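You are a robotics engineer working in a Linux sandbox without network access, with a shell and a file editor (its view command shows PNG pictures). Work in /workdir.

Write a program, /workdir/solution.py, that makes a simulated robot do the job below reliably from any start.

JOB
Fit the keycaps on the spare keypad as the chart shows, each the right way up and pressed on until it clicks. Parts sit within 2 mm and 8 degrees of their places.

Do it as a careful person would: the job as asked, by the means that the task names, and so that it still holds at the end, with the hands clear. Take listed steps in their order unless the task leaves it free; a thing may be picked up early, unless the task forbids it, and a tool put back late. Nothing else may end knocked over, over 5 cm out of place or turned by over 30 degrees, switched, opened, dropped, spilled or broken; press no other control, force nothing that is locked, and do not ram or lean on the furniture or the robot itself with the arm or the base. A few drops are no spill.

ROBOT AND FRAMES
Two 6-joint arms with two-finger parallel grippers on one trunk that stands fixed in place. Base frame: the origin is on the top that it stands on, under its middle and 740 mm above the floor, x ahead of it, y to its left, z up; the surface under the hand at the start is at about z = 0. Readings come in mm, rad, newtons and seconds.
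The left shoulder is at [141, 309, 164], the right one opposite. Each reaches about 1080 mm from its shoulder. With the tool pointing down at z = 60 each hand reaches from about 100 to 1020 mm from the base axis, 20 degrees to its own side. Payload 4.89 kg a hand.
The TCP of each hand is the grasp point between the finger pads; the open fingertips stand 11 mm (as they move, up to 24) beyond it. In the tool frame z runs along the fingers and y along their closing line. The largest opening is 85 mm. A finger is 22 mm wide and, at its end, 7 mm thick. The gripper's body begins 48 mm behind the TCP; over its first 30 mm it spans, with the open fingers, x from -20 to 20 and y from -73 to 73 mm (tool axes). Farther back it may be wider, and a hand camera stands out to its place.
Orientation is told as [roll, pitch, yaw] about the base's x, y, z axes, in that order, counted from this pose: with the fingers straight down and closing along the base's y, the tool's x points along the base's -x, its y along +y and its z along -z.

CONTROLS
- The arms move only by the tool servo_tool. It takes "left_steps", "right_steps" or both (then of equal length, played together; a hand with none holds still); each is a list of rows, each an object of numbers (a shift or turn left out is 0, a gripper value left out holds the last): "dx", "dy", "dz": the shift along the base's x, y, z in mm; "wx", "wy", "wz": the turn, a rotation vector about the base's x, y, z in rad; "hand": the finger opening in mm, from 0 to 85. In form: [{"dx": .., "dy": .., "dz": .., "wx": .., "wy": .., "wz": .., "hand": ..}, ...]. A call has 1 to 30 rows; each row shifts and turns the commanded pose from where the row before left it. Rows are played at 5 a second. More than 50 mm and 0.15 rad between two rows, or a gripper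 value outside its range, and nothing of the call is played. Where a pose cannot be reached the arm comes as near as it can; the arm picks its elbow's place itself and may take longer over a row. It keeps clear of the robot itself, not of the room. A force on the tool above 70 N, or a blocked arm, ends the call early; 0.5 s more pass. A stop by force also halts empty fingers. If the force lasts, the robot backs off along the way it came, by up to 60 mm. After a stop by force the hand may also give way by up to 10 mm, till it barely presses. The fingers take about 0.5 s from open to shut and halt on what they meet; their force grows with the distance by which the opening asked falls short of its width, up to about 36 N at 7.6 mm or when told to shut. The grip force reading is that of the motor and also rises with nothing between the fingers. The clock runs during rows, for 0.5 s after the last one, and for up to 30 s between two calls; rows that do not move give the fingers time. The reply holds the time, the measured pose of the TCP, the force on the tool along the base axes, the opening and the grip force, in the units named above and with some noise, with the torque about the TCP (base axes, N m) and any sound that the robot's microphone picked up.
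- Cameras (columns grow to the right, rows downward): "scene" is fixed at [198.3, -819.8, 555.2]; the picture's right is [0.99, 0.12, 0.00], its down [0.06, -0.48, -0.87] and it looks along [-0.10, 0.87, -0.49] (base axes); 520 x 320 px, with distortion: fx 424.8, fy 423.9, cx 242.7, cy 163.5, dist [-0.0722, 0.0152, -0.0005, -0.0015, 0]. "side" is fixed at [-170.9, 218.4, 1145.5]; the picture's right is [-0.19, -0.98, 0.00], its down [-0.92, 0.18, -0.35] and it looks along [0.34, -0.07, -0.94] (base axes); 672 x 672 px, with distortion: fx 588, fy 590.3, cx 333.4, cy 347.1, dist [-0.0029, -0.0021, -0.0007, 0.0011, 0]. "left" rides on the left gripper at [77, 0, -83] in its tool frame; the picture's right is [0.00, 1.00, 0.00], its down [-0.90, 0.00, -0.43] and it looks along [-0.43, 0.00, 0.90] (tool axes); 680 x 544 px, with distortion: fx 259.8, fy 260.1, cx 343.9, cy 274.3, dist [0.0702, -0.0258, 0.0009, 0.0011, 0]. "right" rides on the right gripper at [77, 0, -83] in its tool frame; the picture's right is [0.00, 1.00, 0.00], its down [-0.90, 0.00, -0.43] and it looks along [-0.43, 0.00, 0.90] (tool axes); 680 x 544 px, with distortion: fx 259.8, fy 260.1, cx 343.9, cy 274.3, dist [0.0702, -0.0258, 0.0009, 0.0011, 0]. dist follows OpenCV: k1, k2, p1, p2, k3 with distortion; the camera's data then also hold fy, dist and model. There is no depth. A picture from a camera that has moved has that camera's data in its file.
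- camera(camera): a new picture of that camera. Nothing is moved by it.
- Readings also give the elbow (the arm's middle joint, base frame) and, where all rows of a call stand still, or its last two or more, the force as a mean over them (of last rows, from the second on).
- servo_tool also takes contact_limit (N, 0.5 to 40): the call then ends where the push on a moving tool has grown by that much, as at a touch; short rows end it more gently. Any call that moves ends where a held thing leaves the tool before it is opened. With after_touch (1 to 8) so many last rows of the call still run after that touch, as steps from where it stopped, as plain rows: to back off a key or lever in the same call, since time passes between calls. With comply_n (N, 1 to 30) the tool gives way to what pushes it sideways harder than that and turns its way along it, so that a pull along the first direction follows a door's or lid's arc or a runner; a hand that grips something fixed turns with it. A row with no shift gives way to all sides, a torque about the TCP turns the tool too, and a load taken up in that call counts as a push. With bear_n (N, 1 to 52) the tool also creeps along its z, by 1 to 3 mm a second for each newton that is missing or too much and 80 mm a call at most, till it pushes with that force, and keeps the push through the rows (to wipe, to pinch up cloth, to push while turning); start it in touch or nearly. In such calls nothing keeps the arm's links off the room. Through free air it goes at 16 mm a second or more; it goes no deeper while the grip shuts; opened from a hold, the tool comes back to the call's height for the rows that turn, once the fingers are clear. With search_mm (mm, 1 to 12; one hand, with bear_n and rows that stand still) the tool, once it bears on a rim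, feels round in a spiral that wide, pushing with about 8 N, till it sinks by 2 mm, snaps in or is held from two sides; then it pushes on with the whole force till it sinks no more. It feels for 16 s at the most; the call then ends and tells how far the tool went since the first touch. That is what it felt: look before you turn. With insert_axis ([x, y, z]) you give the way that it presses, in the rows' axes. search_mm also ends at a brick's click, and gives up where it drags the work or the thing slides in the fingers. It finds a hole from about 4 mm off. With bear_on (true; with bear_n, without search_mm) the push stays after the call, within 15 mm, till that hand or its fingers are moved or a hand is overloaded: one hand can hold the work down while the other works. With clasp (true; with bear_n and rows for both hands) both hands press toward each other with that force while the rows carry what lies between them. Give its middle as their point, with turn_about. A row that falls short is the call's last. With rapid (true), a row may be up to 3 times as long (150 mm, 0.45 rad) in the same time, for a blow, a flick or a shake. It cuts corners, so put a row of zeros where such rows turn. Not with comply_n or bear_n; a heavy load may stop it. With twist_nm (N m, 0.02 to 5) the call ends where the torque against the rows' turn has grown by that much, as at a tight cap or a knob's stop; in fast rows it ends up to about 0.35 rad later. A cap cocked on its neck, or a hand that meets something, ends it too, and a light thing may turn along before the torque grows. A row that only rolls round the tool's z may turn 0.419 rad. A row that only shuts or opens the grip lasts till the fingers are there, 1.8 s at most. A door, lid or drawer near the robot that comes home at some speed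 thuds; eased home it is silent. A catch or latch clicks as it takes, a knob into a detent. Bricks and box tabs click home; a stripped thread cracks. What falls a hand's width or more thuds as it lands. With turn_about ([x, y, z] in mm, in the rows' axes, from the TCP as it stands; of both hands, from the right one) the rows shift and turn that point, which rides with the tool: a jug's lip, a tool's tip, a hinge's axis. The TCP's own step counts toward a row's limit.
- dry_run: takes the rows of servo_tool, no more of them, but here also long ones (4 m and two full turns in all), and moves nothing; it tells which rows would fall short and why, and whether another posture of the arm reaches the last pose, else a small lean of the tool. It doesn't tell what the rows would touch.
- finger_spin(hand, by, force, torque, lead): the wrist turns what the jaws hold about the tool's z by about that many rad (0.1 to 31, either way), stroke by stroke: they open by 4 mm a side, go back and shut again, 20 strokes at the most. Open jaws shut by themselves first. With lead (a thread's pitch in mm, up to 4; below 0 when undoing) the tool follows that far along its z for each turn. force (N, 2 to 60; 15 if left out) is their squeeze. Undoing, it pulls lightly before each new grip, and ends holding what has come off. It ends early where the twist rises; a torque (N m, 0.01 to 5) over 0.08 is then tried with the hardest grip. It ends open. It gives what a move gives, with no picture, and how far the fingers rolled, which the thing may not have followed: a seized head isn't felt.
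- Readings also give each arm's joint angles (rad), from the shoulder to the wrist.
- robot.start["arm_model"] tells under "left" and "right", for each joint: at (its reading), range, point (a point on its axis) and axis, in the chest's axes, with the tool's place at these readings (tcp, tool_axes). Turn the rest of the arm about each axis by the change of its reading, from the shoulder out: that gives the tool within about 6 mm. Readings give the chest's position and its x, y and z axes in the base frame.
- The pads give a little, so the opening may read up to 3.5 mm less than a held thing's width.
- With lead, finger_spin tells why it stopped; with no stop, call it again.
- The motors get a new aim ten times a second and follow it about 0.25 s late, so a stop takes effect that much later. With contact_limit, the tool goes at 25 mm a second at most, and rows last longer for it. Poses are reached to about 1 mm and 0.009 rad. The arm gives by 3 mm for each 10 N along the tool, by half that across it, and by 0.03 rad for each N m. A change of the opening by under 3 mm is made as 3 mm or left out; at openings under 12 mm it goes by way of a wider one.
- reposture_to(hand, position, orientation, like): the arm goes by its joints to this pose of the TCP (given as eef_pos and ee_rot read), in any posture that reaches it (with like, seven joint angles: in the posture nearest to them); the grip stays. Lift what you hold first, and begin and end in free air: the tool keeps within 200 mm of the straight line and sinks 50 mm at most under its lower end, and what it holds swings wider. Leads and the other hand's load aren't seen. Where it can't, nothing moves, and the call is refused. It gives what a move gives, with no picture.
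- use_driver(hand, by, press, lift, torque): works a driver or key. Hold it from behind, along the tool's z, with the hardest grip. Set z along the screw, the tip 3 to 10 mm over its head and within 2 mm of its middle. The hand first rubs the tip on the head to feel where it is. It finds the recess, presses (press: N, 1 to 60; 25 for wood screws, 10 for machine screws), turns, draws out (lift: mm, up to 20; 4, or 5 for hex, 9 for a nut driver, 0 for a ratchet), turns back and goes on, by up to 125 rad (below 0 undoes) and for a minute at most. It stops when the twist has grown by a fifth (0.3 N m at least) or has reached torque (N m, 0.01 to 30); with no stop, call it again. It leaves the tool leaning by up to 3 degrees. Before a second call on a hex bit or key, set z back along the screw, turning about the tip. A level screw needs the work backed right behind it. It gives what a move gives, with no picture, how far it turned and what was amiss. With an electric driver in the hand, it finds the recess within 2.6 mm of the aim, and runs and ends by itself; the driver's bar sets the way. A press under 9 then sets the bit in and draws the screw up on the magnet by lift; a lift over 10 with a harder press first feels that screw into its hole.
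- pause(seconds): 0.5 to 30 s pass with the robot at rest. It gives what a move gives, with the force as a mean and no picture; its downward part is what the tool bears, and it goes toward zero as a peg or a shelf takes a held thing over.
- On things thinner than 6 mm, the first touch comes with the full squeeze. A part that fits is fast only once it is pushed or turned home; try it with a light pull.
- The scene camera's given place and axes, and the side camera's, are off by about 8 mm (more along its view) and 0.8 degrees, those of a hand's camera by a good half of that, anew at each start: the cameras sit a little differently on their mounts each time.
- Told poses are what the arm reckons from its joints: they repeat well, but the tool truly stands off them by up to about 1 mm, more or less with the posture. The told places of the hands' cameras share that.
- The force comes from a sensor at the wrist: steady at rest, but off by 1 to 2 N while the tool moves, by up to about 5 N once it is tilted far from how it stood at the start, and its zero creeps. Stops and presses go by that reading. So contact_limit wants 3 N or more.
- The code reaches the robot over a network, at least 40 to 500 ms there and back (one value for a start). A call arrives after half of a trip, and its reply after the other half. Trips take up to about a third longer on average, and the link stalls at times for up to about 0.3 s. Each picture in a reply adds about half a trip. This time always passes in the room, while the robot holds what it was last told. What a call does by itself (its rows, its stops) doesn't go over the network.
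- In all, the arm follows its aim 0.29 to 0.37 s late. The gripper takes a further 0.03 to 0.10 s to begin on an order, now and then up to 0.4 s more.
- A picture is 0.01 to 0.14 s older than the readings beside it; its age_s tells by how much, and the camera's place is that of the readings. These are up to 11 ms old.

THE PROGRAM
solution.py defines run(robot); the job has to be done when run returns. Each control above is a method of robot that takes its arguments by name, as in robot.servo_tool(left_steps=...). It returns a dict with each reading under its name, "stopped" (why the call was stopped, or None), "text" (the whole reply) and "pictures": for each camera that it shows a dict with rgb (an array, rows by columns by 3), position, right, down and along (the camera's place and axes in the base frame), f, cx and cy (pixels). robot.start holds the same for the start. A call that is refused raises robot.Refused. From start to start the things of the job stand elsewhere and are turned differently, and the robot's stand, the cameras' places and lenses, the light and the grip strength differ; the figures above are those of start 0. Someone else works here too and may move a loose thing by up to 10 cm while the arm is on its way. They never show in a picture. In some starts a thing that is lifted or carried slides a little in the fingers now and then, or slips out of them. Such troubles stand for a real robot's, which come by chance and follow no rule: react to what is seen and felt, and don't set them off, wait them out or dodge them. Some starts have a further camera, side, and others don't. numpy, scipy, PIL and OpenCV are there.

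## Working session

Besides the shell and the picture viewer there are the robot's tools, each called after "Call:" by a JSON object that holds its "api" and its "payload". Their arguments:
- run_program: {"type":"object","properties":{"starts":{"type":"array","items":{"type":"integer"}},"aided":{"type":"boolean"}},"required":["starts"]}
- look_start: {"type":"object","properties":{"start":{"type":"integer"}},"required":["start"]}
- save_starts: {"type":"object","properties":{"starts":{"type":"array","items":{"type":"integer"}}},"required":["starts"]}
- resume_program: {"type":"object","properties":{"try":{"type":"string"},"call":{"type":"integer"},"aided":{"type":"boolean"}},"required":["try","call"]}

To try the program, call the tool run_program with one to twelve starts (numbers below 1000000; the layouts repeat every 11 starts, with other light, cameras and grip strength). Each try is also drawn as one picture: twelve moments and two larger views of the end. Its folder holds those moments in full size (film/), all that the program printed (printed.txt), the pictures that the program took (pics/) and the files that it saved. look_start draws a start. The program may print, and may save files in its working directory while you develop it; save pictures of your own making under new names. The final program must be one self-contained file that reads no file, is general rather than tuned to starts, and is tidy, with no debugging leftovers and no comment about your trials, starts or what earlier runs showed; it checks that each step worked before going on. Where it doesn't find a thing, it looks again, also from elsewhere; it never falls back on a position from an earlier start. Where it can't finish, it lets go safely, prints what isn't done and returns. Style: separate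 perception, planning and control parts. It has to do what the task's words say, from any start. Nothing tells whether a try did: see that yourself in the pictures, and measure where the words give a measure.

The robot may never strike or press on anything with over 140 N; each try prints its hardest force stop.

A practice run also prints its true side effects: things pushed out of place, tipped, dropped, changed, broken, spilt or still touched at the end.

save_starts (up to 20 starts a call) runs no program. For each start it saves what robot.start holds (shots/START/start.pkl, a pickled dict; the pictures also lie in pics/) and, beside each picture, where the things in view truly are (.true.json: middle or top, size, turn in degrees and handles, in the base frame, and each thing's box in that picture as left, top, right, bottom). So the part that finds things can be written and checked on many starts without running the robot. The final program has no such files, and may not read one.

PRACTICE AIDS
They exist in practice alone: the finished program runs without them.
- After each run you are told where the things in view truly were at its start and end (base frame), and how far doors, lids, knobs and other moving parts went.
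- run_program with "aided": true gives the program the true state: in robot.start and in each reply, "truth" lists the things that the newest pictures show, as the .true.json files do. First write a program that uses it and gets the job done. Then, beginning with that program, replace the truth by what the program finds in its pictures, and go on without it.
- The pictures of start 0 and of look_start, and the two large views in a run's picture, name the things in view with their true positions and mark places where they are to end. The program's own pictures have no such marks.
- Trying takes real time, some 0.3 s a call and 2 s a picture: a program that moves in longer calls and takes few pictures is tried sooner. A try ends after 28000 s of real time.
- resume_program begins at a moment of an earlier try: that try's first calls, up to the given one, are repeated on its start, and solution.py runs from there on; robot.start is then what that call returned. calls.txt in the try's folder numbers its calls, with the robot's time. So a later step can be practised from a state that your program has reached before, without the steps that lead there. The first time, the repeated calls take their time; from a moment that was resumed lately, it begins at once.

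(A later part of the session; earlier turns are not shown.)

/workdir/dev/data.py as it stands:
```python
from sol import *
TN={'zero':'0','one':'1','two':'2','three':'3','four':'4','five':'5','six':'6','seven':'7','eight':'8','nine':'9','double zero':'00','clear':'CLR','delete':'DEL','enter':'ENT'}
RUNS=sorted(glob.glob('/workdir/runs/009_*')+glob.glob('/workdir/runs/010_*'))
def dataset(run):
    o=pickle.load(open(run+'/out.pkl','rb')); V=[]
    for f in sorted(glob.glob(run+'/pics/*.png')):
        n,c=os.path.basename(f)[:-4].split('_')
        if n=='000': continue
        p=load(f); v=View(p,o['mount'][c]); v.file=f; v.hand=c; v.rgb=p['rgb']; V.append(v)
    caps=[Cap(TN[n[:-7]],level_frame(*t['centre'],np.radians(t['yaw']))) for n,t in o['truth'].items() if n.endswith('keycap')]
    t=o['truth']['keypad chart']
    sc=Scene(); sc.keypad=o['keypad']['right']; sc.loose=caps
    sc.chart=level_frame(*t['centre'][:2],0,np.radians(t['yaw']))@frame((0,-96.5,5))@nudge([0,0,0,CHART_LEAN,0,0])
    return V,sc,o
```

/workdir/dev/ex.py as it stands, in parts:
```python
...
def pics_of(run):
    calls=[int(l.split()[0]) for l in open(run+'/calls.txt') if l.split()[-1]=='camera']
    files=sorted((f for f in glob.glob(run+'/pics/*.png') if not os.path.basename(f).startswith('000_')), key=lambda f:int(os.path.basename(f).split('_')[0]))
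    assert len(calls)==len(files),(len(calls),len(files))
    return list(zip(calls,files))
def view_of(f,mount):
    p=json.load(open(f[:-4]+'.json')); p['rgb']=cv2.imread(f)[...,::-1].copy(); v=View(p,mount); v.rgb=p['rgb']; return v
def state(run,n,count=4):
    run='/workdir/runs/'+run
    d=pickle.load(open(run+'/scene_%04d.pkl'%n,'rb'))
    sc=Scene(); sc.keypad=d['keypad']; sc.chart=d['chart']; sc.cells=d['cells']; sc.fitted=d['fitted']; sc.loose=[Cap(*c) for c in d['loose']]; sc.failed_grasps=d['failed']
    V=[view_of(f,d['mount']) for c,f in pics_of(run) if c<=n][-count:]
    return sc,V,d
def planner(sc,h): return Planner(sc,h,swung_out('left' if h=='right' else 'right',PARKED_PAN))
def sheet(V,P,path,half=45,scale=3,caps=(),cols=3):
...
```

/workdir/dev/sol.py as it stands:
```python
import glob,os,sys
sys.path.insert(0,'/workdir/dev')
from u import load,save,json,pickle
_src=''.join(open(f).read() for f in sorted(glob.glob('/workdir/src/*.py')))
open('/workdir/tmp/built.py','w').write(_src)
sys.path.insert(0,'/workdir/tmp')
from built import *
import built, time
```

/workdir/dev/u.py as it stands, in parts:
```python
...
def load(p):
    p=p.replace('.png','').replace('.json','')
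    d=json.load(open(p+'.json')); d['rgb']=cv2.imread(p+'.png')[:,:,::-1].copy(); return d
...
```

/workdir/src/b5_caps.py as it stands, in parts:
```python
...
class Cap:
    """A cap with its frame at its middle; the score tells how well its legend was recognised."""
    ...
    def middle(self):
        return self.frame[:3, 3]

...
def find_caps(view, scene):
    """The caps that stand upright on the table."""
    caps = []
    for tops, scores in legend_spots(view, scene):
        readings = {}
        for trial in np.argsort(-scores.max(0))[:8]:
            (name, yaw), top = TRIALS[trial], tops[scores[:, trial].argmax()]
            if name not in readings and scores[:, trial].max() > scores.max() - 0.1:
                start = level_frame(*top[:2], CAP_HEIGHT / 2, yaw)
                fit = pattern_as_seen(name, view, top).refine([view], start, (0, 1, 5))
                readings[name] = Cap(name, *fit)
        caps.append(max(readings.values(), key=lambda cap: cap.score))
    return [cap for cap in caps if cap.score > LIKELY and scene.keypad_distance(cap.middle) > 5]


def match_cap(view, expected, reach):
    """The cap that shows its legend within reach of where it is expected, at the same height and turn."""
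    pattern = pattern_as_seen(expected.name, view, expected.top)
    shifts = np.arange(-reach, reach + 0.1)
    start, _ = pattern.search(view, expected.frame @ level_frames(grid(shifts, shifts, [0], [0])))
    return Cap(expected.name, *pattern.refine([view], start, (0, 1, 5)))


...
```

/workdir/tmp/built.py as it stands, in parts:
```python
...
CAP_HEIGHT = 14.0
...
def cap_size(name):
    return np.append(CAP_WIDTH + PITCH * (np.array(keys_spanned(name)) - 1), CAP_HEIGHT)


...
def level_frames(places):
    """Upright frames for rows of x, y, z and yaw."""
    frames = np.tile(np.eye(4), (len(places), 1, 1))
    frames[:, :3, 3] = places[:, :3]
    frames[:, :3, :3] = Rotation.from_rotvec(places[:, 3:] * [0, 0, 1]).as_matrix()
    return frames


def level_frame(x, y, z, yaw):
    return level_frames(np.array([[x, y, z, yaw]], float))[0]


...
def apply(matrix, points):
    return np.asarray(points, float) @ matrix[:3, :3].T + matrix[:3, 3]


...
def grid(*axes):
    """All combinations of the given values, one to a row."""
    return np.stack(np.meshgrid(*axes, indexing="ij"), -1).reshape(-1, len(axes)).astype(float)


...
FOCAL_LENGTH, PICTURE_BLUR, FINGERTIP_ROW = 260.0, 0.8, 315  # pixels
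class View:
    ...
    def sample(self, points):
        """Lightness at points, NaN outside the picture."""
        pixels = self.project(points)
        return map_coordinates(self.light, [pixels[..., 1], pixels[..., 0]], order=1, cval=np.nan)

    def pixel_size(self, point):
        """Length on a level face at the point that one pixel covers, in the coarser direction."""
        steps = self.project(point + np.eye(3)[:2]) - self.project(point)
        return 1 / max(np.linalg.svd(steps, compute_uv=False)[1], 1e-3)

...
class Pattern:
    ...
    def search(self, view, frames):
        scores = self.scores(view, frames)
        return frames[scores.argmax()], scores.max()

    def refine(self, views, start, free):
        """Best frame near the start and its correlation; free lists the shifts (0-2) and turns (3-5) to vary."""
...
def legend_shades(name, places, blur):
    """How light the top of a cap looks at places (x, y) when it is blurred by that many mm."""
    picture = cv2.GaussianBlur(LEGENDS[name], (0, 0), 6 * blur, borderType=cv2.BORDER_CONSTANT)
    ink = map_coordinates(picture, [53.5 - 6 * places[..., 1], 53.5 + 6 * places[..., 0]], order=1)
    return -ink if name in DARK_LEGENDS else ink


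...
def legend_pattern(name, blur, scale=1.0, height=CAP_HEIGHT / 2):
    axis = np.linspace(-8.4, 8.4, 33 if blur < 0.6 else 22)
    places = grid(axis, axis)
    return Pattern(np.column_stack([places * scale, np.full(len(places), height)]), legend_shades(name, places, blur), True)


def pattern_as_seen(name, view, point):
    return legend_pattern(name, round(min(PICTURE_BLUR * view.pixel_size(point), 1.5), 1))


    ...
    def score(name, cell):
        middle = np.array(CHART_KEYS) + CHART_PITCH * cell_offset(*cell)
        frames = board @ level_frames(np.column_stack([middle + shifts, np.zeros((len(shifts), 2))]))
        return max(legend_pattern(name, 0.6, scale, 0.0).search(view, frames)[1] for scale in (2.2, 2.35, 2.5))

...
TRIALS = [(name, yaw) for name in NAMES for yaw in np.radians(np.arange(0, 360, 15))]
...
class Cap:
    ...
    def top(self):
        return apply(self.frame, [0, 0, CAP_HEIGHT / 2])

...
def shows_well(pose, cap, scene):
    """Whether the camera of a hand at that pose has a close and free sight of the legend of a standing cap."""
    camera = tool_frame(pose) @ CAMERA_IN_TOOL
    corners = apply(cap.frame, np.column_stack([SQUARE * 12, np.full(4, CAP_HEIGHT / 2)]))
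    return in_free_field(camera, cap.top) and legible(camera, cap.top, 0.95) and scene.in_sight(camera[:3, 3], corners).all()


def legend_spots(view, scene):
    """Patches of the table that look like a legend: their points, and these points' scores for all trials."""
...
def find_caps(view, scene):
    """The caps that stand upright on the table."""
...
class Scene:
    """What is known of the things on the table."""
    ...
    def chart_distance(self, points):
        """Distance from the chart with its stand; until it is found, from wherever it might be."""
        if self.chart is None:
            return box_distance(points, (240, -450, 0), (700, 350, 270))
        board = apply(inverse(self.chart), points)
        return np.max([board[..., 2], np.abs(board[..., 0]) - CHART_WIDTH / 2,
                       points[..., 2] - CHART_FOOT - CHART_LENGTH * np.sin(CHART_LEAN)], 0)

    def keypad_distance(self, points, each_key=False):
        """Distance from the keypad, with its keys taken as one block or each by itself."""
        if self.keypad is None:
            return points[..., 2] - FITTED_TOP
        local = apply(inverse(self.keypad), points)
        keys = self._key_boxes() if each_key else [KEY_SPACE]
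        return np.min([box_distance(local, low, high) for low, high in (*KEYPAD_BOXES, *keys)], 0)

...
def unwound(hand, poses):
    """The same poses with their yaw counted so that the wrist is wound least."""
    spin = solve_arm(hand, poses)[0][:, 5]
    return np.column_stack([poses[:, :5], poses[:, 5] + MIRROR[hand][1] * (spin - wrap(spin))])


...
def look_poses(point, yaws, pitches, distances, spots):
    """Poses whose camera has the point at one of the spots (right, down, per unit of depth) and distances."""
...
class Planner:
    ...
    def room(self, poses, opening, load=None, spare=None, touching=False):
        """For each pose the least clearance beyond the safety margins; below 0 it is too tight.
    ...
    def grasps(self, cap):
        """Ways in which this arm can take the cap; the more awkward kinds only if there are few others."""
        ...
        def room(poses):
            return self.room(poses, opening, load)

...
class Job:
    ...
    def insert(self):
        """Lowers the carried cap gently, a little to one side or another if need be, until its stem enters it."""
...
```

View /workdir/tmp/ent.png

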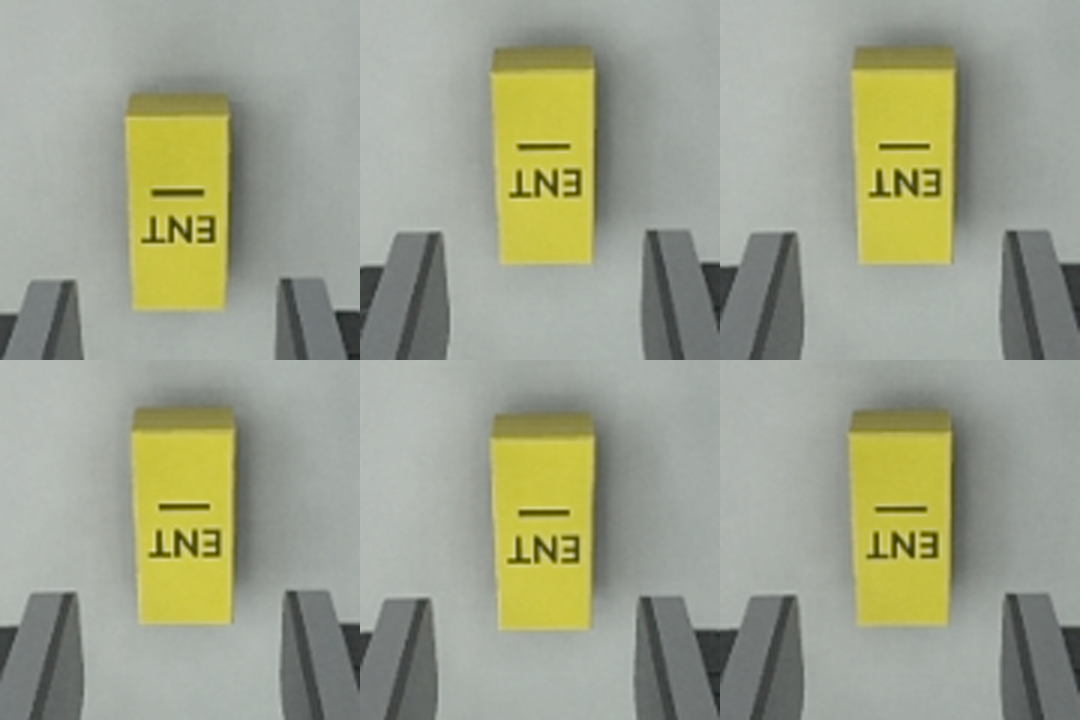

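```bash
cd /workdir && cat > tmp/ent2.py <<'E'
import sys; sys.path.insert(0,'/workdir/dev')
from ex import *
sc,V,d=state('023_start80',573)
run='/workdir/runs/023_start80'
P=pics_of(run)
V=[view_of(f,d['mount']) for c,f in P if c in (236,361,384,405,428,451)]
ims=[]
for v in V[:3]:
    c=[c for c in find_caps(v,sc) if c.name=='ENT'][0]
    print('found',c.score,c.middle,v.pixel_size(c.top))
    for blur in (0.15,0.2,0.3,0.4,0.5,0.7):
        f,s=legend_pattern('ENT',blur).refine([v],c.frame,(0,1,5))
        f2,s2=legend_pattern('ENT',blur).refine([v],c.frame,(0,1,2,5))
        row=[legend_pattern('ENT',blur,k).refine([v],c.frame,(0,1,5))[1] for k in (0.96,0.98,1.02,1.04)]
        print('  ',blur,round(s,3),round(s2,3),f2[2,3].round(1),np.round(row,3))
    ax=np.linspace(-9,9,180); pl=grid(ax,ax)
    im=v.sample(apply(c.frame,np.c_[pl,np.full(len(pl),7)])).reshape(180,180).T[::-1]
    t=legend_shades('ENT',pl,0.3).reshape(180,180).T[::-1]
    n=lambda a:(255*(a-a.min())/(a.max()-a.min())).astype(np.uint8)
    ims.append(np.hstack([np.dstack([n(im)]*3),np.dstack([n(t)]*3),np.dstack([n(im),n(t),n(t)])]))
cv2.imwrite('/workdir/tmp/ent.png',cv2.resize(np.vstack(ims),None,fx=1.6,fy=1.6))
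E
OMP_NUM_THREADS=1 python tmp/ent2.py
```

```text
found 0.933559196795304 [ 190.4  -280.91    7.  ] 0.697264987996665
   0.15 0.954 0.959 8.7 [0.87 0.93 0.96 0.93]
   0.2 0.963 0.966 8.4 [0.89 0.94 0.96 0.93]
   0.3 0.972 0.973 7.8 [0.91 0.95 0.97 0.94]
   0.4 0.971 0.971 7.3 [0.92 0.95 0.96 0.93]
   0.5 0.959 0.959 6.9 [0.91 0.94 0.95 0.92]
   0.7 0.903 0.906 6.0 [0.88 0.9  0.89 0.87]
found 0.9229986707348125 [ 190.02 -269.9     7.  ] 0.6988471293201711
   0.15 0.952 0.957 8.5 [0.87 0.92 0.95 0.93]
   0.2 0.962 0.966 8.5 [0.89 0.93 0.96 0.94]
   0.3 0.97 0.973 8.2 [0.9  0.95 0.97 0.94]
   0.4 0.966 0.967 8.1 [0.91 0.95 0.96 0.94]
   0.5 0.949 0.949 6.7 [0.9  0.93 0.94 0.92]
   0.7 0.889 0.889 6.9 [0.87 0.88 0.88 0.87]
found 0.935125609225047 [ 190.27 -269.77    7.  ] 0.6976732135975203
   0.15 0.951 0.952 7.7 [0.89 0.93 0.94 0.91]
   0.2 0.963 0.963 7.5 [0.9  0.94 0.95 0.92]
   0.3 0.973 0.973 6.9 [0.92 0.96 0.97 0.93]
   0.4 0.972 0.972 6.9 [0.93 0.96 0.96 0.93]
   0.5 0.957 0.957 6.9 [0.92 0.95 0.95 0.92]
   0.7 0.902 0.905 5.6 [0.89 0.9  0.89 0.87]
```

View /workdir/tmp/ent.png

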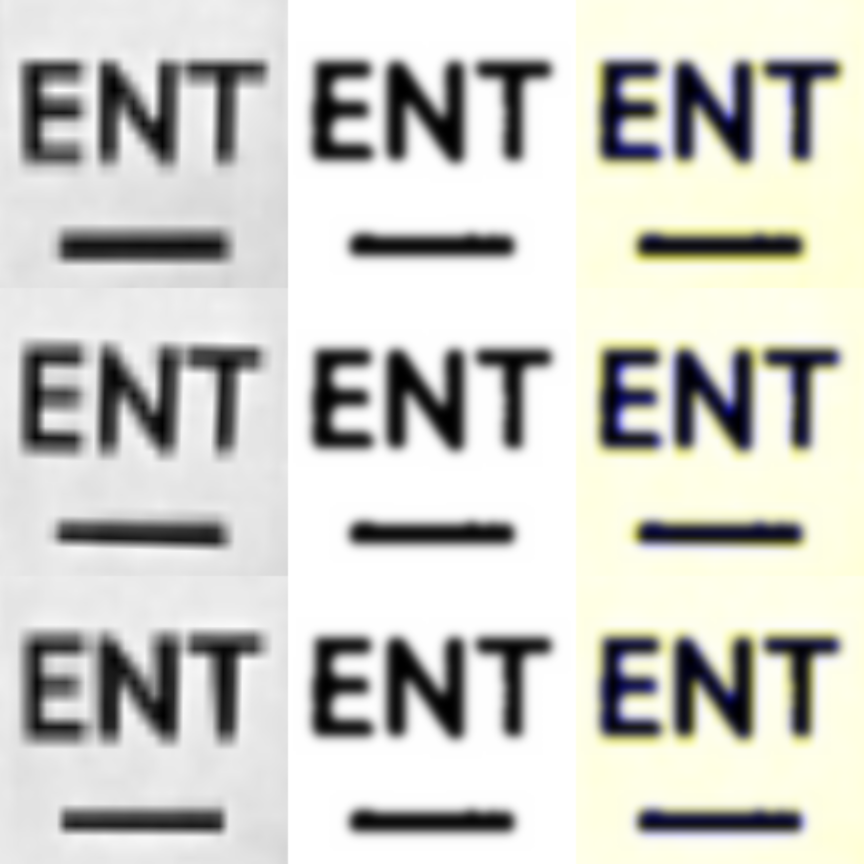

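```bash
cd /workdir && ls runs/023_start80 | head -30; grep -n "pattern_as_seen\|PICTURE_BLUR\|legend_pattern\|SURE\|LIKELY" src/*.py | cut -c1-170; cat src/b3_keypad.py src/b4_chart.py
```

```text
calls.txt
film
film.png
pics
printed.txt
scene_0116.pkl
scene_0134.pkl
scene_0573.pkl
scene_0608.pkl
scene_0642.pkl
scene_0795.pkl
solution.py
trace.txt
src/b1_view.py:7:FOCAL_LENGTH, PICTURE_BLUR, FINGERTIP_ROW = 260.0, 0.8, 315  # pixels
src/b1_view.py:54:        level = np.log(cv2.GaussianBlur(self.colour, (0, 0), PICTURE_BLUR) + 12)
src/b2_legends.py:46:def legend_pattern(name, blur, scale=1.0, height=CAP_HEIGHT / 2):
src/b2_legends.py:52:def pattern_as_seen(name, view, point):
src/b2_legends.py:53:    return legend_pattern(name, round(min(PICTURE_BLUR * view.pixel_size(point), 1.5), 1))
src/b3_keypad.py:53:        within = ndtr(((pixels[:, None, None] - quads - shift) * inward).sum(-1) / PICTURE_BLUR)
src/b4_chart.py:29:        return max(legend_pattern(name, 0.6, scale, 0.0).search(view, frames)[1] for scale in (2.2, 2.35, 2.5))
src/b5_caps.py:4:LIKELY, SURE = 0.87, 0.94  # correlations with a legend
src/b5_caps.py:100:                fit = pattern_as_seen(name, view, top).refine([view], start, (0, 1, 5))
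src/b5_caps.py:103:    return [cap for cap in caps if cap.score > LIKELY and scene.keypad_distance(cap.middle) > 5]
src/b5_caps.py:108:    pattern = pattern_as_seen(expected.name, view, expected.top)
src/b5_caps.py:118:    return seen.score > LIKELY and seen.distance(expected) < 1.5 and abs(turn) < np.radians(6)
src/b5c_tumbled.py:79:        return max(((legend_pattern(name, 0.7) if eye[2] > 0 else socket_pattern(name)).search(view, shifted)[1]
src/b6_scene.py:52:                      if old.distance(cap) > 16 and not (old.name == cap.name and min(old.score, cap.score) > SURE)] + [cap]
src/b6_scene.py:58:            if cap.name in self.missing or cap.score < SURE:
src/b6_scene.py:59:                if all(old.stands and cap.score > min(old.score, SURE) for old in rivals):
src/b6_scene.py:112:        gaps += [cap.gap(core) for cap in self.loose if cap.score > SURE]
src/e_job.py:242:        if grasp is not None and self.take(cap, grasp) and grasp.direct and cap.score > SURE:
# ---- The keypad ----

STEMS = np.column_stack([PITCH * grid(np.arange(4) - 1.5, np.arange(4) - 1.5), np.full(16, STEM_TOP)])
KEY_FIELD = Pattern.of_groups(
    (np.repeat(STEMS - [0, 0, 3], 3, axis=0), 1.0),
    (grid(PITCH * np.arange(-2, 3), PITCH * np.arange(-1.5, 2), [28]) * [0.97, 1, 1], 0.0),
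    (grid(PITCH * np.arange(-1.5, 2), PITCH * np.arange(-2, 3), [28]) * [1, 0.97, 1], 0.0),
)
LOGO = grid(np.arange(-20, 20.1, 0.5), np.arange(-68, -62.9, 1.0), [22])


def find_key_field(view, near, reach, turn):
    """Frame of the stems, but for quarter turns, sought within reach and turn of a frame; and its score."""
    shifts = np.arange(-reach, reach + 1, 4)
    frames = near @ level_frames(grid(shifts, shifts, [0], np.arange(-turn, turn + 0.01, 0.07)))
    coarse, _ = KEY_FIELD.search(view.blurred(2.5 / view.pixel_size(near[:3, 3])), frames)
    return KEY_FIELD.refine([view.blurred(2.0 / view.pixel_size(coarse[:3, 3]))], coarse, (0, 1, 2, 5))


def face_the_reader(views, keypad):
    """The quarter turn of the keypad's frame that has the maker's name on the reader's side."""
    turned = [keypad @ level_frame(0, 0, 0, k * np.pi / 2) for k in range(4)]

    def lettering(candidate):
        points = apply(candidate, LOGO)
        shown = [view.sample(points) for view in views if in_free_field(view.frame, points).all()]
        return np.median([np.percentile(light, 85) for light in shown]) if shown else 0

    return max(turned, key=lettering)


def stem_faces():
    """Corners of the top, the four bevels and the four sides of a stem, from the middle of its top."""
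    top, shoulder, foot = (np.column_stack([SQUARE * half, np.full(4, z)]) for half, z in ((2.54, 0), (4.1, -1.6), (4.1, -10)))
    walls = [[low[i], low[i - 3], high[i - 3], high[i]] for low, high in ((shoulder, top), (foot, shoulder)) for i in range(4)]
    return np.array([top] + walls)


def locate_stem(view, stem):
    """Pixel of a stem's top, found by fitting its shaded faces near the given frame; None if they do not fit."""
    quads = view.project(apply(stem, stem_faces()))
    edges = np.roll(quads, -1, 1) - quads
    facing = (quads[..., 0] * edges[..., 1] - quads[..., 1] * edges[..., 0]).sum(1) < -1
    quads, edges = quads[facing], edges[facing]
    inward = edges[..., ::-1] * [1, -1] / np.linalg.norm(edges, axis=-1, keepdims=True)
    (left, top), (right, bottom) = (quads.min((0, 1)) - 3).astype(int), (quads.max((0, 1)) + 5).astype(int)
    if min(left, top) < 0 or right > view.light.shape[1] or bottom > view.light.shape[0]:
        return None
    light = view.light[top:bottom, left:right]
    pixels = grid(range(top, bottom), range(left, right))[:, ::-1]
    shift = np.zeros(2)
    for _ in range(6):
        within = ndtr(((pixels[:, None, None] - quads - shift) * inward).sum(-1) / PICTURE_BLUR)
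        cover = np.clip(within[..., :2] + within[..., 2:] - 1, 0, 1).prod(-1)
        basis = np.column_stack([cover, np.ones(len(cover))])
        model = (basis @ np.linalg.lstsq(basis, light.ravel())[0]).reshape(light.shape)
        slopes = [slope.ravel() for slope in np.gradient(model)[::-1]]
        shift -= np.clip(np.linalg.lstsq(np.column_stack([basis, *slopes]), light.ravel())[0][-2:], -1.5, 1.5)
    return view.project(stem[:3, 3]) + shift if (light - model).std() < 0.25 * light.std() else None


def calibrate(views, keypad):
    """Frame of the keypad and correction of the camera's mount that explain the stems in all views, and the misfit."""
    sightings = []
    for view in views:
        field, score = find_key_field(view, keypad, 16, 0.07)
        if score > 0.7:
            shown = STEMS[in_free_field(view.frame, apply(field, STEMS))]
            found = [(stem, locate_stem(view, field @ frame(stem))) for stem in shown]
            found = [pair for pair in found if pair[1] is not None]
            if len(found) >= 6:
                sightings.append((view, *map(np.array, zip(*found))))
    if len(sightings) < 4:
        return keypad, np.eye(4), np.inf

    def unpack(values):
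        return level_frame(*values[:2], 0, values[2]), nudge(values[3:])

    def misfit(values):
        field, mount = unpack(values)
        return np.concatenate([(view.project(apply(field, stems), view.told @ mount) - pixels).ravel()
                               for view, stems, pixels in sightings])

    fit = least_squares(misfit, np.r_[keypad[:2, 3], yaw_of(keypad), np.zeros(6)], loss="soft_l1", f_scale=0.5, x_scale="jac")
    return *unpack(fit.x), np.abs(fit.fun).mean()


# ---- The chart ----

CHART_BOARD = frame((0, 0, CHART_FOOT)) @ nudge([0, 0, 0, CHART_LEAN, 0, 0])


def chart_pattern(spacing, band):
    """The light board and its dark panel within a band about their border, from the middle of the board's foot."""
    places = grid(np.arange(-204, 205, spacing), np.arange(5, CHART_LENGTH - 4, spacing), [0])
    outside = box_distance(places[:, :2], *CHART_PANEL)
    return Pattern(apply(CHART_BOARD, places[np.abs(outside) < band]), ndtr(outside[np.abs(outside) < band] / 2))


def find_chart(view):
    """Frame of the chart's board (x along its foot, y up its face), and the score."""
    frames = level_frames(grid(np.arange(200, 520, 14), np.arange(-350, 300, 14), [0], np.radians(np.arange(-130, -45, 6))))
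    foot, _ = chart_pattern(25, 200).search(view.blurred(6), frames)
    for blur, spacing, band in ((5, 6, 200), (1.5, 2, 6.5)):
        foot, score = chart_pattern(spacing, band).refine([view.blurred(blur)], foot, (0, 1, 5))
    return foot @ CHART_BOARD, score


def read_chart(view, board):
    """Column and row of the middle of each cap, and the score of the worst-read legend."""
    shifts = grid(np.arange(-6, 7, 1.5), np.arange(-6, 7, 1.5))

    def score(name, cell):
        middle = np.array(CHART_KEYS) + CHART_PITCH * cell_offset(*cell)
        frames = board @ level_frames(np.column_stack([middle + shifts, np.zeros((len(shifts), 2))]))
        return max(legend_pattern(name, 0.6, scale, 0.0).search(view, frames)[1] for scale in (2.2, 2.35, 2.5))

    cells, scores, free = {}, [], set(itertools.product(range(4), range(4)))
    small = [name for name in NAMES if keys_spanned(name) == (1, 1)]
    for name in (name for name in NAMES if name not in small):
        step = np.array(keys_spanned(name)) - 1
        pairs = [(cell, tuple(cell + step)) for cell in sorted(free) if tuple(cell + step) in free]
        best, pair = max((score(name, np.mean(pair, 0)), pair) for pair in pairs)
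        cells[name] = tuple(np.mean(pair, 0))
        scores.append(best)
        free -= set(pair)
    free = sorted(free)
    table = np.array([[score(name, cell) for cell in free] for name in small])
    rows, columns = linear_sum_assignment(-table)
    cells.update({small[row]: free[column] for row, column in zip(rows, columns)})
    return cells, min(*scores, *table[rows, columns])
```

```bash
cd /workdir && cat > tmp/blur.py <<'E'
import sys; sys.path.insert(0,'/workdir/dev')
from ex import *
part=int(sys.argv[1])
runs=[r for p in ('016','022','023') for r in sorted(glob.glob('/workdir/runs/%s*'%p)) if glob.glob(r+'/scene_*.pkl')][part::2]
rows=[]
rng=np.random.default_rng(part)
for run in runs:
    mounts={}
    for f in sorted(glob.glob(run+'/scene_*.pkl')):
        d=pickle.load(open(f,'rb')); mounts[d['hand']]=d['mount']
    sc=Scene(); sc.keypad=d['keypad']; sc.chart=d['chart']; sc.cells=d['cells']
    P=[(c,f) for c,f in pics_of(run) if c>45 and os.path.basename(f)[:-4].split('_')[1] in mounts]
    for i in rng.permutation(len(P))[:12]:
        c,f=P[i]; hand=os.path.basename(f)[:-4].split('_')[1]
        v=view_of(f,mounts[hand])
        for tops,scores in legend_spots(v,sc):
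            A={};B={};K={}
            for trial in np.argsort(-scores.max(0))[:30]:
                (name,yaw),top=TRIALS[trial],tops[scores[:,trial].argmax()]
                key=(name,)
                if key in A: continue
                if len(A)>=4: break
                start=level_frame(*top[:2],7,yaw); px=v.pixel_size(top)
                fr,s=pattern_as_seen(name,v,top).refine([v],start,(0,1,5)); A[key]=s
                pats=[legend_pattern(name,round(min(k*px,1.5),1)) for k in (0.4,0.55,0.8,1.1)]
                sc_=[p.scores(v,fr[None])[0] for p in pats]; j=int(np.argmax(sc_))
                B[key]=pats[j].refine([v],fr,(0,1,5))[1]; K[key]=j
            best=max(B,key=B.get); a=sorted(A.values())[::-1]; b=sorted(B.values())[::-1]
            rows.append((os.path.basename(run),c,hand,best[0],px,a[0],a[1] if len(a)>1 else 0,b[0],b[1] if len(b)>1 else 0,K[best],float(sc.keypad_distance(top-[0,0,7])),tuple(top.round())))
    pickle.dump(rows,open('/workdir/tmp/blur%d.pkl'%part,'wb'))
E
export OMP_NUM_THREADS=1; (timeout 540 python tmp/blur.py 0 & timeout 540 python tmp/blur.py 1; wait)
cat > tmp/blur2.py <<'E'
import pickle,numpy as np,collections
R=sum((pickle.load(open('/workdir/tmp/blur%d.pkl'%i,'rb')) for i in (0,1)),[])
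R=[r for r in R if r[10]>5]
print(len(R))
for lo,hi in ((0,.75),(.75,1),(1,1.3),(1.3,3)):
    S=[r for r in R if lo<r[4]<=hi and r[7]>0.87]
    q=lambda i,p:np.percentile([r[i] for r in S],p).round(3)
    print(lo,hi,len(S),'A',q(5,[0,2,10,50]),'A2',q(6,[50,98,100]),'B',q(7,[0,2,10,50]),'B2',q(8,[50,98,100]),collections.Counter(r[9] for r in S))
for r in sorted(R,key=lambda r:r[7]):
    if 0.84<r[7]<0.945: print(r[0],r[1],r[2],r[3],*np.round(r[4:9],2),r[9],np.array(r[11]))
E
python tmp/blur2.py | head -70
```

```text
217
0 0.75 103 A [0.933 0.947 0.966 0.987] A2 [0.746 0.891 0.907] B [0.943 0.978 0.983 0.991] B2 [0.751 0.892 0.907] Counter({1: 41, 2: 36, 0: 23, 3: 3})
0.75 1 51 A [0.895 0.924 0.95  0.981] A2 [0.775 0.926 0.926] B [0.9   0.959 0.978 0.987] B2 [0.778 0.926 0.944] Counter({1: 23, 2: 21, 0: 5, 3: 2})
1 1.3 17 A [0.893 0.902 0.934 0.963] A2 [0.758 0.866 0.888] B [0.933 0.941 0.961 0.981] B2 [0.768 0.887 0.892] Counter({1: 7, 2: 6, 0: 2, 3: 2})
1.3 3 30 A [0.746 0.771 0.816 0.895] A2 [0.787 0.908 0.916] B [0.887 0.888 0.905 0.94 ] B2 [0.803 0.917 0.918] Counter({1: 18, 0: 10, 2: 2})
016_start56 218 left 0 0.37 0.85 0.67 0.85 0.67 3 [234. 147.  14.]
016_start55 305 left 6 0.73 0.86 0.66 0.86 0.66 2 [120. 186.  14.]
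022_start61 271 left 2 2.15 0.84 0.78 0.89 0.79 0 [ -12. -330.   14.]
022_start61 274 left 5 1.97 0.82 0.77 0.89 0.85 0 [  -6. -209.   14.]
016_start57 796 right 4 0.82 0.9 0.6 0.9 0.62 1 [260.  97.  14.]
016_start56 215 left DEL 1.83 0.88 0.8 0.91 0.8 1 [ 205. -198.   14.]
022_start64 500 right 8 1.62 0.9 0.76 0.91 0.76 1 [ 72. 277.  14.]
016_start56 215 left 0 1.32 0.89 0.66 0.92 0.73 1 [233. 147.  14.]
023_start80 561 left 3 1.95 0.75 0.75 0.92 0.86 0 [ 10. 307.  14.]
016_start56 266 left 9 1.59 0.87 0.82 0.92 0.82 1 [ 125. -192.   14.]
016_start55 153 left 1 1.71 0.93 0.83 0.93 0.84 2 [219. 267.  14.]
016_start56 266 left DEL 1.62 0.9 0.79 0.93 0.79 1 [ 202. -198.   14.]
016_start56 242 left DEL 1.54 0.9 0.79 0.93 0.8 1 [ 195. -210.   14.]
022_start65 400 left 3 2.1 0.81 0.81 0.93 0.88 0 [ 41. 259.  14.]
016_start59 157 left ENT 1.26 0.89 0.79 0.93 0.79 1 [ 306. -213.   14.]
022_start61 67 left 8 1.35 0.92 0.82 0.93 0.83 1 [ 44. 173.  14.]
022_start64 105 left ENT 1.68 0.88 0.81 0.94 0.83 0 [ 217. -111.   14.]
022_start70 228 left CLR 1.71 0.92 0.61 0.94 0.62 1 [71. 74. 14.]
022_start70 228 left 8 1.68 0.88 0.76 0.94 0.77 1 [101. 183.  14.]
016_start58 601 left 8 1.71 0.79 0.71 0.94 0.81 0 [176. 263.  14.]
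023_start76 72 left 4 0.54 0.94 0.57 0.94 0.59 2 [84. 91. 14.]
```

```bash
cd /workdir && python - <<'E'
import pickle,numpy as np
R=sum((pickle.load(open('/workdir/tmp/blur%d.pkl'%i,'rb')) for i in (0,1)),[])
for r in sorted(R,key=lambda r:r[7]-r[8])[:14]:
    if r[7]>0.85 and r[10]>5: print(r[0],r[1],r[2],r[3],*np.round(r[4:9],3),r[9],np.array(r[11]))
E
python - <<'E'
def sub(f,a,b):
    s=open(f).read(); assert s.count(a)==1,(f,a,s.count(a)); open(f,'w').write(s.replace(a,b))
import os; os.chdir('/workdir')
sub('src/b2_legends.py','''def pattern_as_seen(name, view, point):
    return legend_pattern(name, round(min(PICTURE_BLUR * view.pixel_size(point), 1.5), 1))
''','''def fit_legend(name, view, starts):
    """Frame of the cap near one of the starts whose legend fits the picture best, whatever its sharpness; and the score."""
    pixel = view.pixel_size(starts[0, :3, 3])
    patterns = [legend_pattern(name, round(min(blur * pixel, 1.5), 1)) for blur in (0.4, 0.6, 0.9)]
    rough, _ = patterns[-1].refine([view], patterns[-1].search(view, starts)[0], (0, 1, 5))
    return max(patterns, key=lambda pattern: pattern.scores(view, rough[None])[0]).refine([view], rough, (0, 1, 5))
''')
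sub('src/b5_caps.py','''                start = level_frame(*top[:2], CAP_HEIGHT / 2, yaw)
                fit = pattern_as_seen(name, view, top).refine([view], start, (0, 1, 5))
                readings[name] = Cap(name, *fit)
''','''                readings[name] = Cap(name, *fit_legend(name, view, level_frame(*top[:2], CAP_HEIGHT / 2, yaw)[None]))
''')
sub('src/b5_caps.py','''    pattern = pattern_as_seen(expected.name, view, expected.top)
    shifts = np.arange(-reach, reach + 0.1)
    start, _ = pattern.search(view, expected.frame @ level_frames(grid(shifts, shifts, [0], [0])))
    return Cap(expected.name, *pattern.refine([view], start, (0, 1, 5)))
''','''    shifts = np.arange(-reach, reach + 0.1)
    starts = expected.frame @ level_frames(grid(shifts, shifts, [0], [0]))
    return Cap(expected.name, *fit_legend(expected.name, view, starts))
''')
E
cat > tmp/clr.py <<'E'
import sys; sys.path.insert(0,'/workdir/dev')
from ex import *
sc,V,d=state('023_start80',573)
run='/workdir/runs/023_start80'
P=pics_of(run)
V=[view_of(f,d['mount']) for c,f in P if c in (361,527,531,508)]
for v in V: print([(c.name,round(c.score,3),c.middle.round(1)) for c in find_caps(v,sc)])
sheet(V,[37,77,14],'/workdir/tmp/ent.png',half=70,scale=2,cols=4)
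E
OMP_NUM_THREADS=1 python tmp/clr.py; sed -n '/ 492 /,/ 573 /p' runs/023_start80/trace.txt | cut -c1-150
```

```text
[('ENT', np.float64(0.97), array([ 190.1, -269.9,    7. ]))]
[]
[('CLR', np.float64(0.99), array([ 21.2, 152.3,   7. ]))]
[('3', np.float64(0.994), array([ 10. , 306.5,   7. ])), ('CLR', np.float64(0.987), array([ 20.9, 152. ,   7. ])), ('1', np.float64(0.994), array([ 48.2, 244.1,   7. ]))]
 492 l SEARCHED table ENT [ 189.5 -270.4   71.1] ['ENT(0.95) [ 193.4 -258.9    7. ] tilt 0']
 505 l take 9(0.98) [ 98.3 -85.    7. ] tilt 0 rpy [  0.    0.  -87.3] direct 16 w 19.9 20.0 
 508 l hold (0.98, 0.2)
 522 l press 9 [(1.5, 22.2, 'snap')]
 527 l LOOK CLR(0.97) [37.3 76.7  7. ] tilt 0 -> None
 538 l take CLR(0.96) [ 21. 152.   7.] tilt 0 rpy [   0.     0.  -136.8] direct 0 w 19.9 20.0 
 541 l hold (0.96, 0.2)
 555 l press CLR [(1.6, 21.1, 'snap')]
 561 l REFUSED [ 14.9 109.4  85.6] [  0.  -31.5 -30. ]
 573 l EXAMINE 6 [ 41.7 188.9   7. ] (15, 15, 6) -> 6(1.00) [ 41.7 188.8   7. ] tilt 180
```

View /workdir/tmp/ent.png

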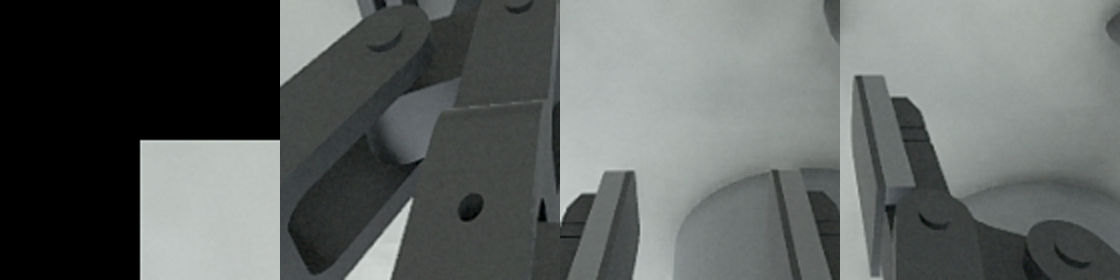

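```bash
cd /workdir && python - <<'E'
import pickle,numpy as np
R=sum((pickle.load(open('/workdir/tmp/blur%d.pkl'%i,'rb')) for i in (0,1)),[])
R=[r for r in R if r[7]>0.85 and r[10]>5]
for r in sorted(R,key=lambda r:r[7]-r[8])[:10]:
    print(r[0],r[1],r[2],r[3],*np.round(r[4:9],3),r[9],np.array(r[11]))
E
cat tmp/o.py; cat dev/drops.py | head -40; cat tmp/g.py
```

```text
022_start61 274 left 5 1.967 0.817 0.767 0.889 0.854 0 [  -6. -209.   14.]
016_start57 250 left 6 1.403 0.956 0.916 0.956 0.916 2 [  70. -111.   14.]
022_start62 544 right 3 0.986 0.969 0.902 0.988 0.944 3 [-10. 245.  14.]
016_start56 242 left 5 1.413 0.947 0.903 0.962 0.918 1 [ 167. -249.   14.]
022_start65 400 left 3 2.095 0.813 0.813 0.933 0.876 0 [ 41. 259.  14.]
022_start61 67 left 3 0.981 0.984 0.926 0.984 0.926 2 [ 97. 106.  14.]
023_start80 561 left 3 1.949 0.746 0.746 0.919 0.861 0 [ 10. 307.  14.]
016_start56 233 left 5 0.96 0.991 0.926 0.991 0.926 2 [ 167. -249.   14.]
016_start55 211 left 6 0.804 0.983 0.896 0.983 0.915 2 [ 30. 154.  14.]
022_start64 120 left 5 1.647 0.87 0.803 0.961 0.892 0 [  72. -102.   14.]
from m import *
sc,V,d=state('016_start57',338,4); cases.append((sc,[c for c in sc.loose if c.name=='9'][0]))
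sc,V,d=state('016_start56',189,6); c=locate_cap(V,sc,'6',d['guess'][1],d['guess'][2]); print(c and c.middle)
if c: sc.loose.append(c); cases.append((sc,c))
for sc,c in cases:
    for h in('left','right'):
        t=time.time(); P=planner(sc,h); G=P.grasps(c); g=min(G,key=lambda g:g.awkwardness,default=None)
        print(h,len(G),g and (round(g.awkwardness),np.degrees(g.pose[3:]).round(),g.width.round(1)),round(time.time()-t,1))
from sol import *
def samples(pattern='/workdir/runs/015_*'):
    out=[]
    for run in sorted(glob.glob(pattern)):
        for i,s in enumerate(pickle.load(open(run+'/samples.pkl','rb'))):
            t=s['truth'].get(s['name'])
            if not t: continue
            s['t']=t; s['id']=run[-2:]+'.%d'%i; s['centre']=np.array(t['centre'])
            s['views']=[]
            for p in s['pics']:
                v=View(p,s['mount']); v.rgb=p['rgb']; s['views'].append(v)
            out.append(s)
    return out
def crop(v,P,half=40,scale=2):
    u=v.project(np.array(P,float)).astype(int); u=np.clip(u,0,[679,543])
    im=cv2.copyMakeBorder(v.rgb,half,half,half,half,0)[u[1]:u[1]+2*half,u[0]:u[0]+2*half]
    im=(255*(im/255.)**0.7).astype(np.uint8)
    return cv2.resize(im,None,fx=scale,fy=scale,interpolation=cv2.INTER_CUBIC),u-half
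import sys; sys.path.insert(0,'/workdir/dev'); sys.path.insert(0,'/workdir/tmp')
from b import *
import os
cache='/workdir/tmp/located%s.pkl'%sys.argv[1]
L=pickle.load(open(cache,'rb')) if os.path.exists(cache) else {}
for s in samples()[int(sys.argv[1])::2]:
    sc=scene_of(s); V=s['views'][1:]
    if len(V)<2: continue
    kp=s['centre'][2]>15
    mid,reach=(sc.keypad[:3,3]+[0,0,38],(85,85,12)) if kp else (s['centre']+[4,-3,3],(15,15,6))
    if s['id'] not in L:
        c=locate_cap(V,sc,s['name'],mid,reach); L[s['id']]=c and c.frame; pickle.dump(L,open(cache,'wb'))
    if L[s['id']] is None: print(s['id'],'NONE'); continue
    c=Cap(s['name'],L[s['id']])
    if c.stands: continue
    sc.loose.append(c)
    out=[]; t=time.time()
    for h in('left','right'):
        P=Planner(sc,h,swung_out('left' if h=='right' else 'right',PARKED_PAN))
        cc=c; chain=[]
        for step in range(6):
            G=P.grasps(cc)
            if not G: chain.append('-'); break
            g=min(G,key=lambda g:g.awkwardness)
            load=Load(c.name,inverse(tool_frame(g.pose))@cc.frame)
            sc.loose.remove(cc)
            r=next(P.rests(load,g.pose),None)
            if r is None: chain.append('norest'); sc.loose.append(cc); break
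            cc=r[1]; sc.loose.append(cc)
            chain.append('%d>%d'%(g.awkwardness,round(cc.frame[2,2])))
            if cc.stands: break
        sc.loose.remove(cc); sc.loose.append(c)
        out.append(' '.join(chain))
    print(s['id'],s['name'],'K' if c.on_keypad else 'T',s['t']['tilt'],int(np.degrees(np.arccos(np.clip(c.frame[2,2],-1,1)))),'err %.1f'%(np.linalg.norm(c.middle-s['centre'])),' | '.join(out),round(time.time()-t),flush=True)
```

```bash
cd /workdir && cat tmp/f.py; cat > tmp/mc.py <<'E'
import sys; sys.path.insert(0,'/workdir/dev')
from ex import *
part=int(sys.argv[1]); rng=np.random.default_rng(part)
pk=[sorted(glob.glob(r+'/scene_*.pkl'))[0] for r in sorted(glob.glob('/workdir/runs/0[12][236]_*')) if glob.glob(r+'/scene_*.pkl')]
out=[];t0=time.time()
while time.time()-t0<500:
    d=pickle.load(open(rng.choice(pk),'rb'))
    sc=Scene(); sc.keypad=d['keypad']; sc.chart=d['chart']; sc.cells=d['cells']
    name=rng.choice(['5','5','5','8','0','ENT'])
    kind=rng.choice(['base','mast','any','chart','keypad'])
    for _ in range(10000):
        p=np.r_[rng.uniform(-45,400),rng.uniform(-450,450),7]
        b=min(np.hypot(p[0]-60,abs(p[1])-420),999); m=np.hypot(*p[:2]); ch=sc.chart_distance(p); kd=sc.keypad_distance(p)
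        r=cap_size(name).max()/2-10
        if b<100+r or m<68+r or ch<22+r or kd<20+r: continue
        if kind=='base' and b>130+r or kind=='mast' and m>95+r or kind=='chart' and ch>60+r or kind=='keypad' and kd>40+r: continue
        break
    cap=Cap(name,level_frame(*p,rng.uniform(-np.pi,np.pi))); sc.loose=[cap]
    res=[]
    for h in('left','right'):
        P=planner(sc,h); G=P.grasps(cap)
        poses = look_poses(cap.top, np.arange(12) * np.pi / 6, [-0.3, 0, 0.3, 0.6], [140, 190], [(0, -0.05), (-0.5, -0.3), (0.5, -0.3)])
        poses=poses[[shows_well(q,cap,sc) for q in poses]]
        nv=int((P.room(unwound(h,poses),32)>3).sum()) if len(poses) else 0
        res.append((len(G),min((g.awkwardness for g in G),default=np.inf),nv))
    out.append((kind,name,p[:2].round(),round(b),round(m),round(float(ch)),round(float(kd)),res))
pickle.dump(out,open('/workdir/tmp/mc%d.pkl'%part,'wb'))
E
export OMP_NUM_THREADS=1; (timeout 560 python tmp/mc.py 0 & timeout 560 python tmp/mc.py 1; wait)
cat > tmp/mc2.py <<'E'
import pickle,numpy as np,collections
R=sum((pickle.load(open('/workdir/tmp/mc%d.pkl'%i,'rb')) for i in (0,1)),[])
n=collections.Counter(r[0] for r in R); bad=[r for r in R if not any(g and v for g,a,v in r[-1])]
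print(n,collections.Counter(r[0] for r in bad))
for r in sorted(bad,key=lambda r:r[0])[:60]: print(*r[:-1],[(g,v) for g,a,v in r[-1]])
E
python tmp/mc2.py
```

```text
import sys; sys.path.insert(0,'/workdir/dev')
from data import *
for run in RUNS:
    V,sc,o=dataset(run)
    sc.cells={'7':(0,0),'8':(1,0),'9':(2,0),'CLR':(3,0),'4':(0,1),'5':(1,1),'6':(2,1),'DEL':(3,1),'1':(0,2),'2':(1,2),'3':(2,2),'ENT':(3,2.5),'0':(0.5,3),'00':(2,3)}
    P={h:Planner(sc,h,swung_out('left' if h=='right' else 'right',PARKED_PAN)) for h in('right','left')}
    t=time.time(); out=[]
    for c in sc.loose:
        a=[P[h].awkwardness(c) for h in P]
        if min(a)>35: out.append(f"{c.name}:{a[0]:.0f}/{a[1]:.0f}")
    print(run[-11:],int(run.split('start')[1])%11,out,round(time.time()-t,1))
Counter({np.str_('base'): 235, np.str_('chart'): 216, np.str_('any'): 215, np.str_('mast'): 212, np.str_('keypad'): 211}) Counter({np.str_('mast'): 4, np.str_('keypad'): 2})
keypad 5 [ 63. -39.] 381 74 153 24 [(0, 50), (0, 47)]
keypad 5 [66. 19.] 401 68 162 23 [(0, 40), (0, 44)]
mast 5 [ 62. -31.] 389 69 249 26 [(0, 57), (0, 47)]
mast 5 [66. 24.] 396 70 234 22 [(0, 41), (0, 44)]
mast 5 [66. 23.] 397 70 260 22 [(0, 43), (0, 47)]
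mast 8 [67. 26.] 394 72 258 21 [(0, 46), (0, 53)]
```

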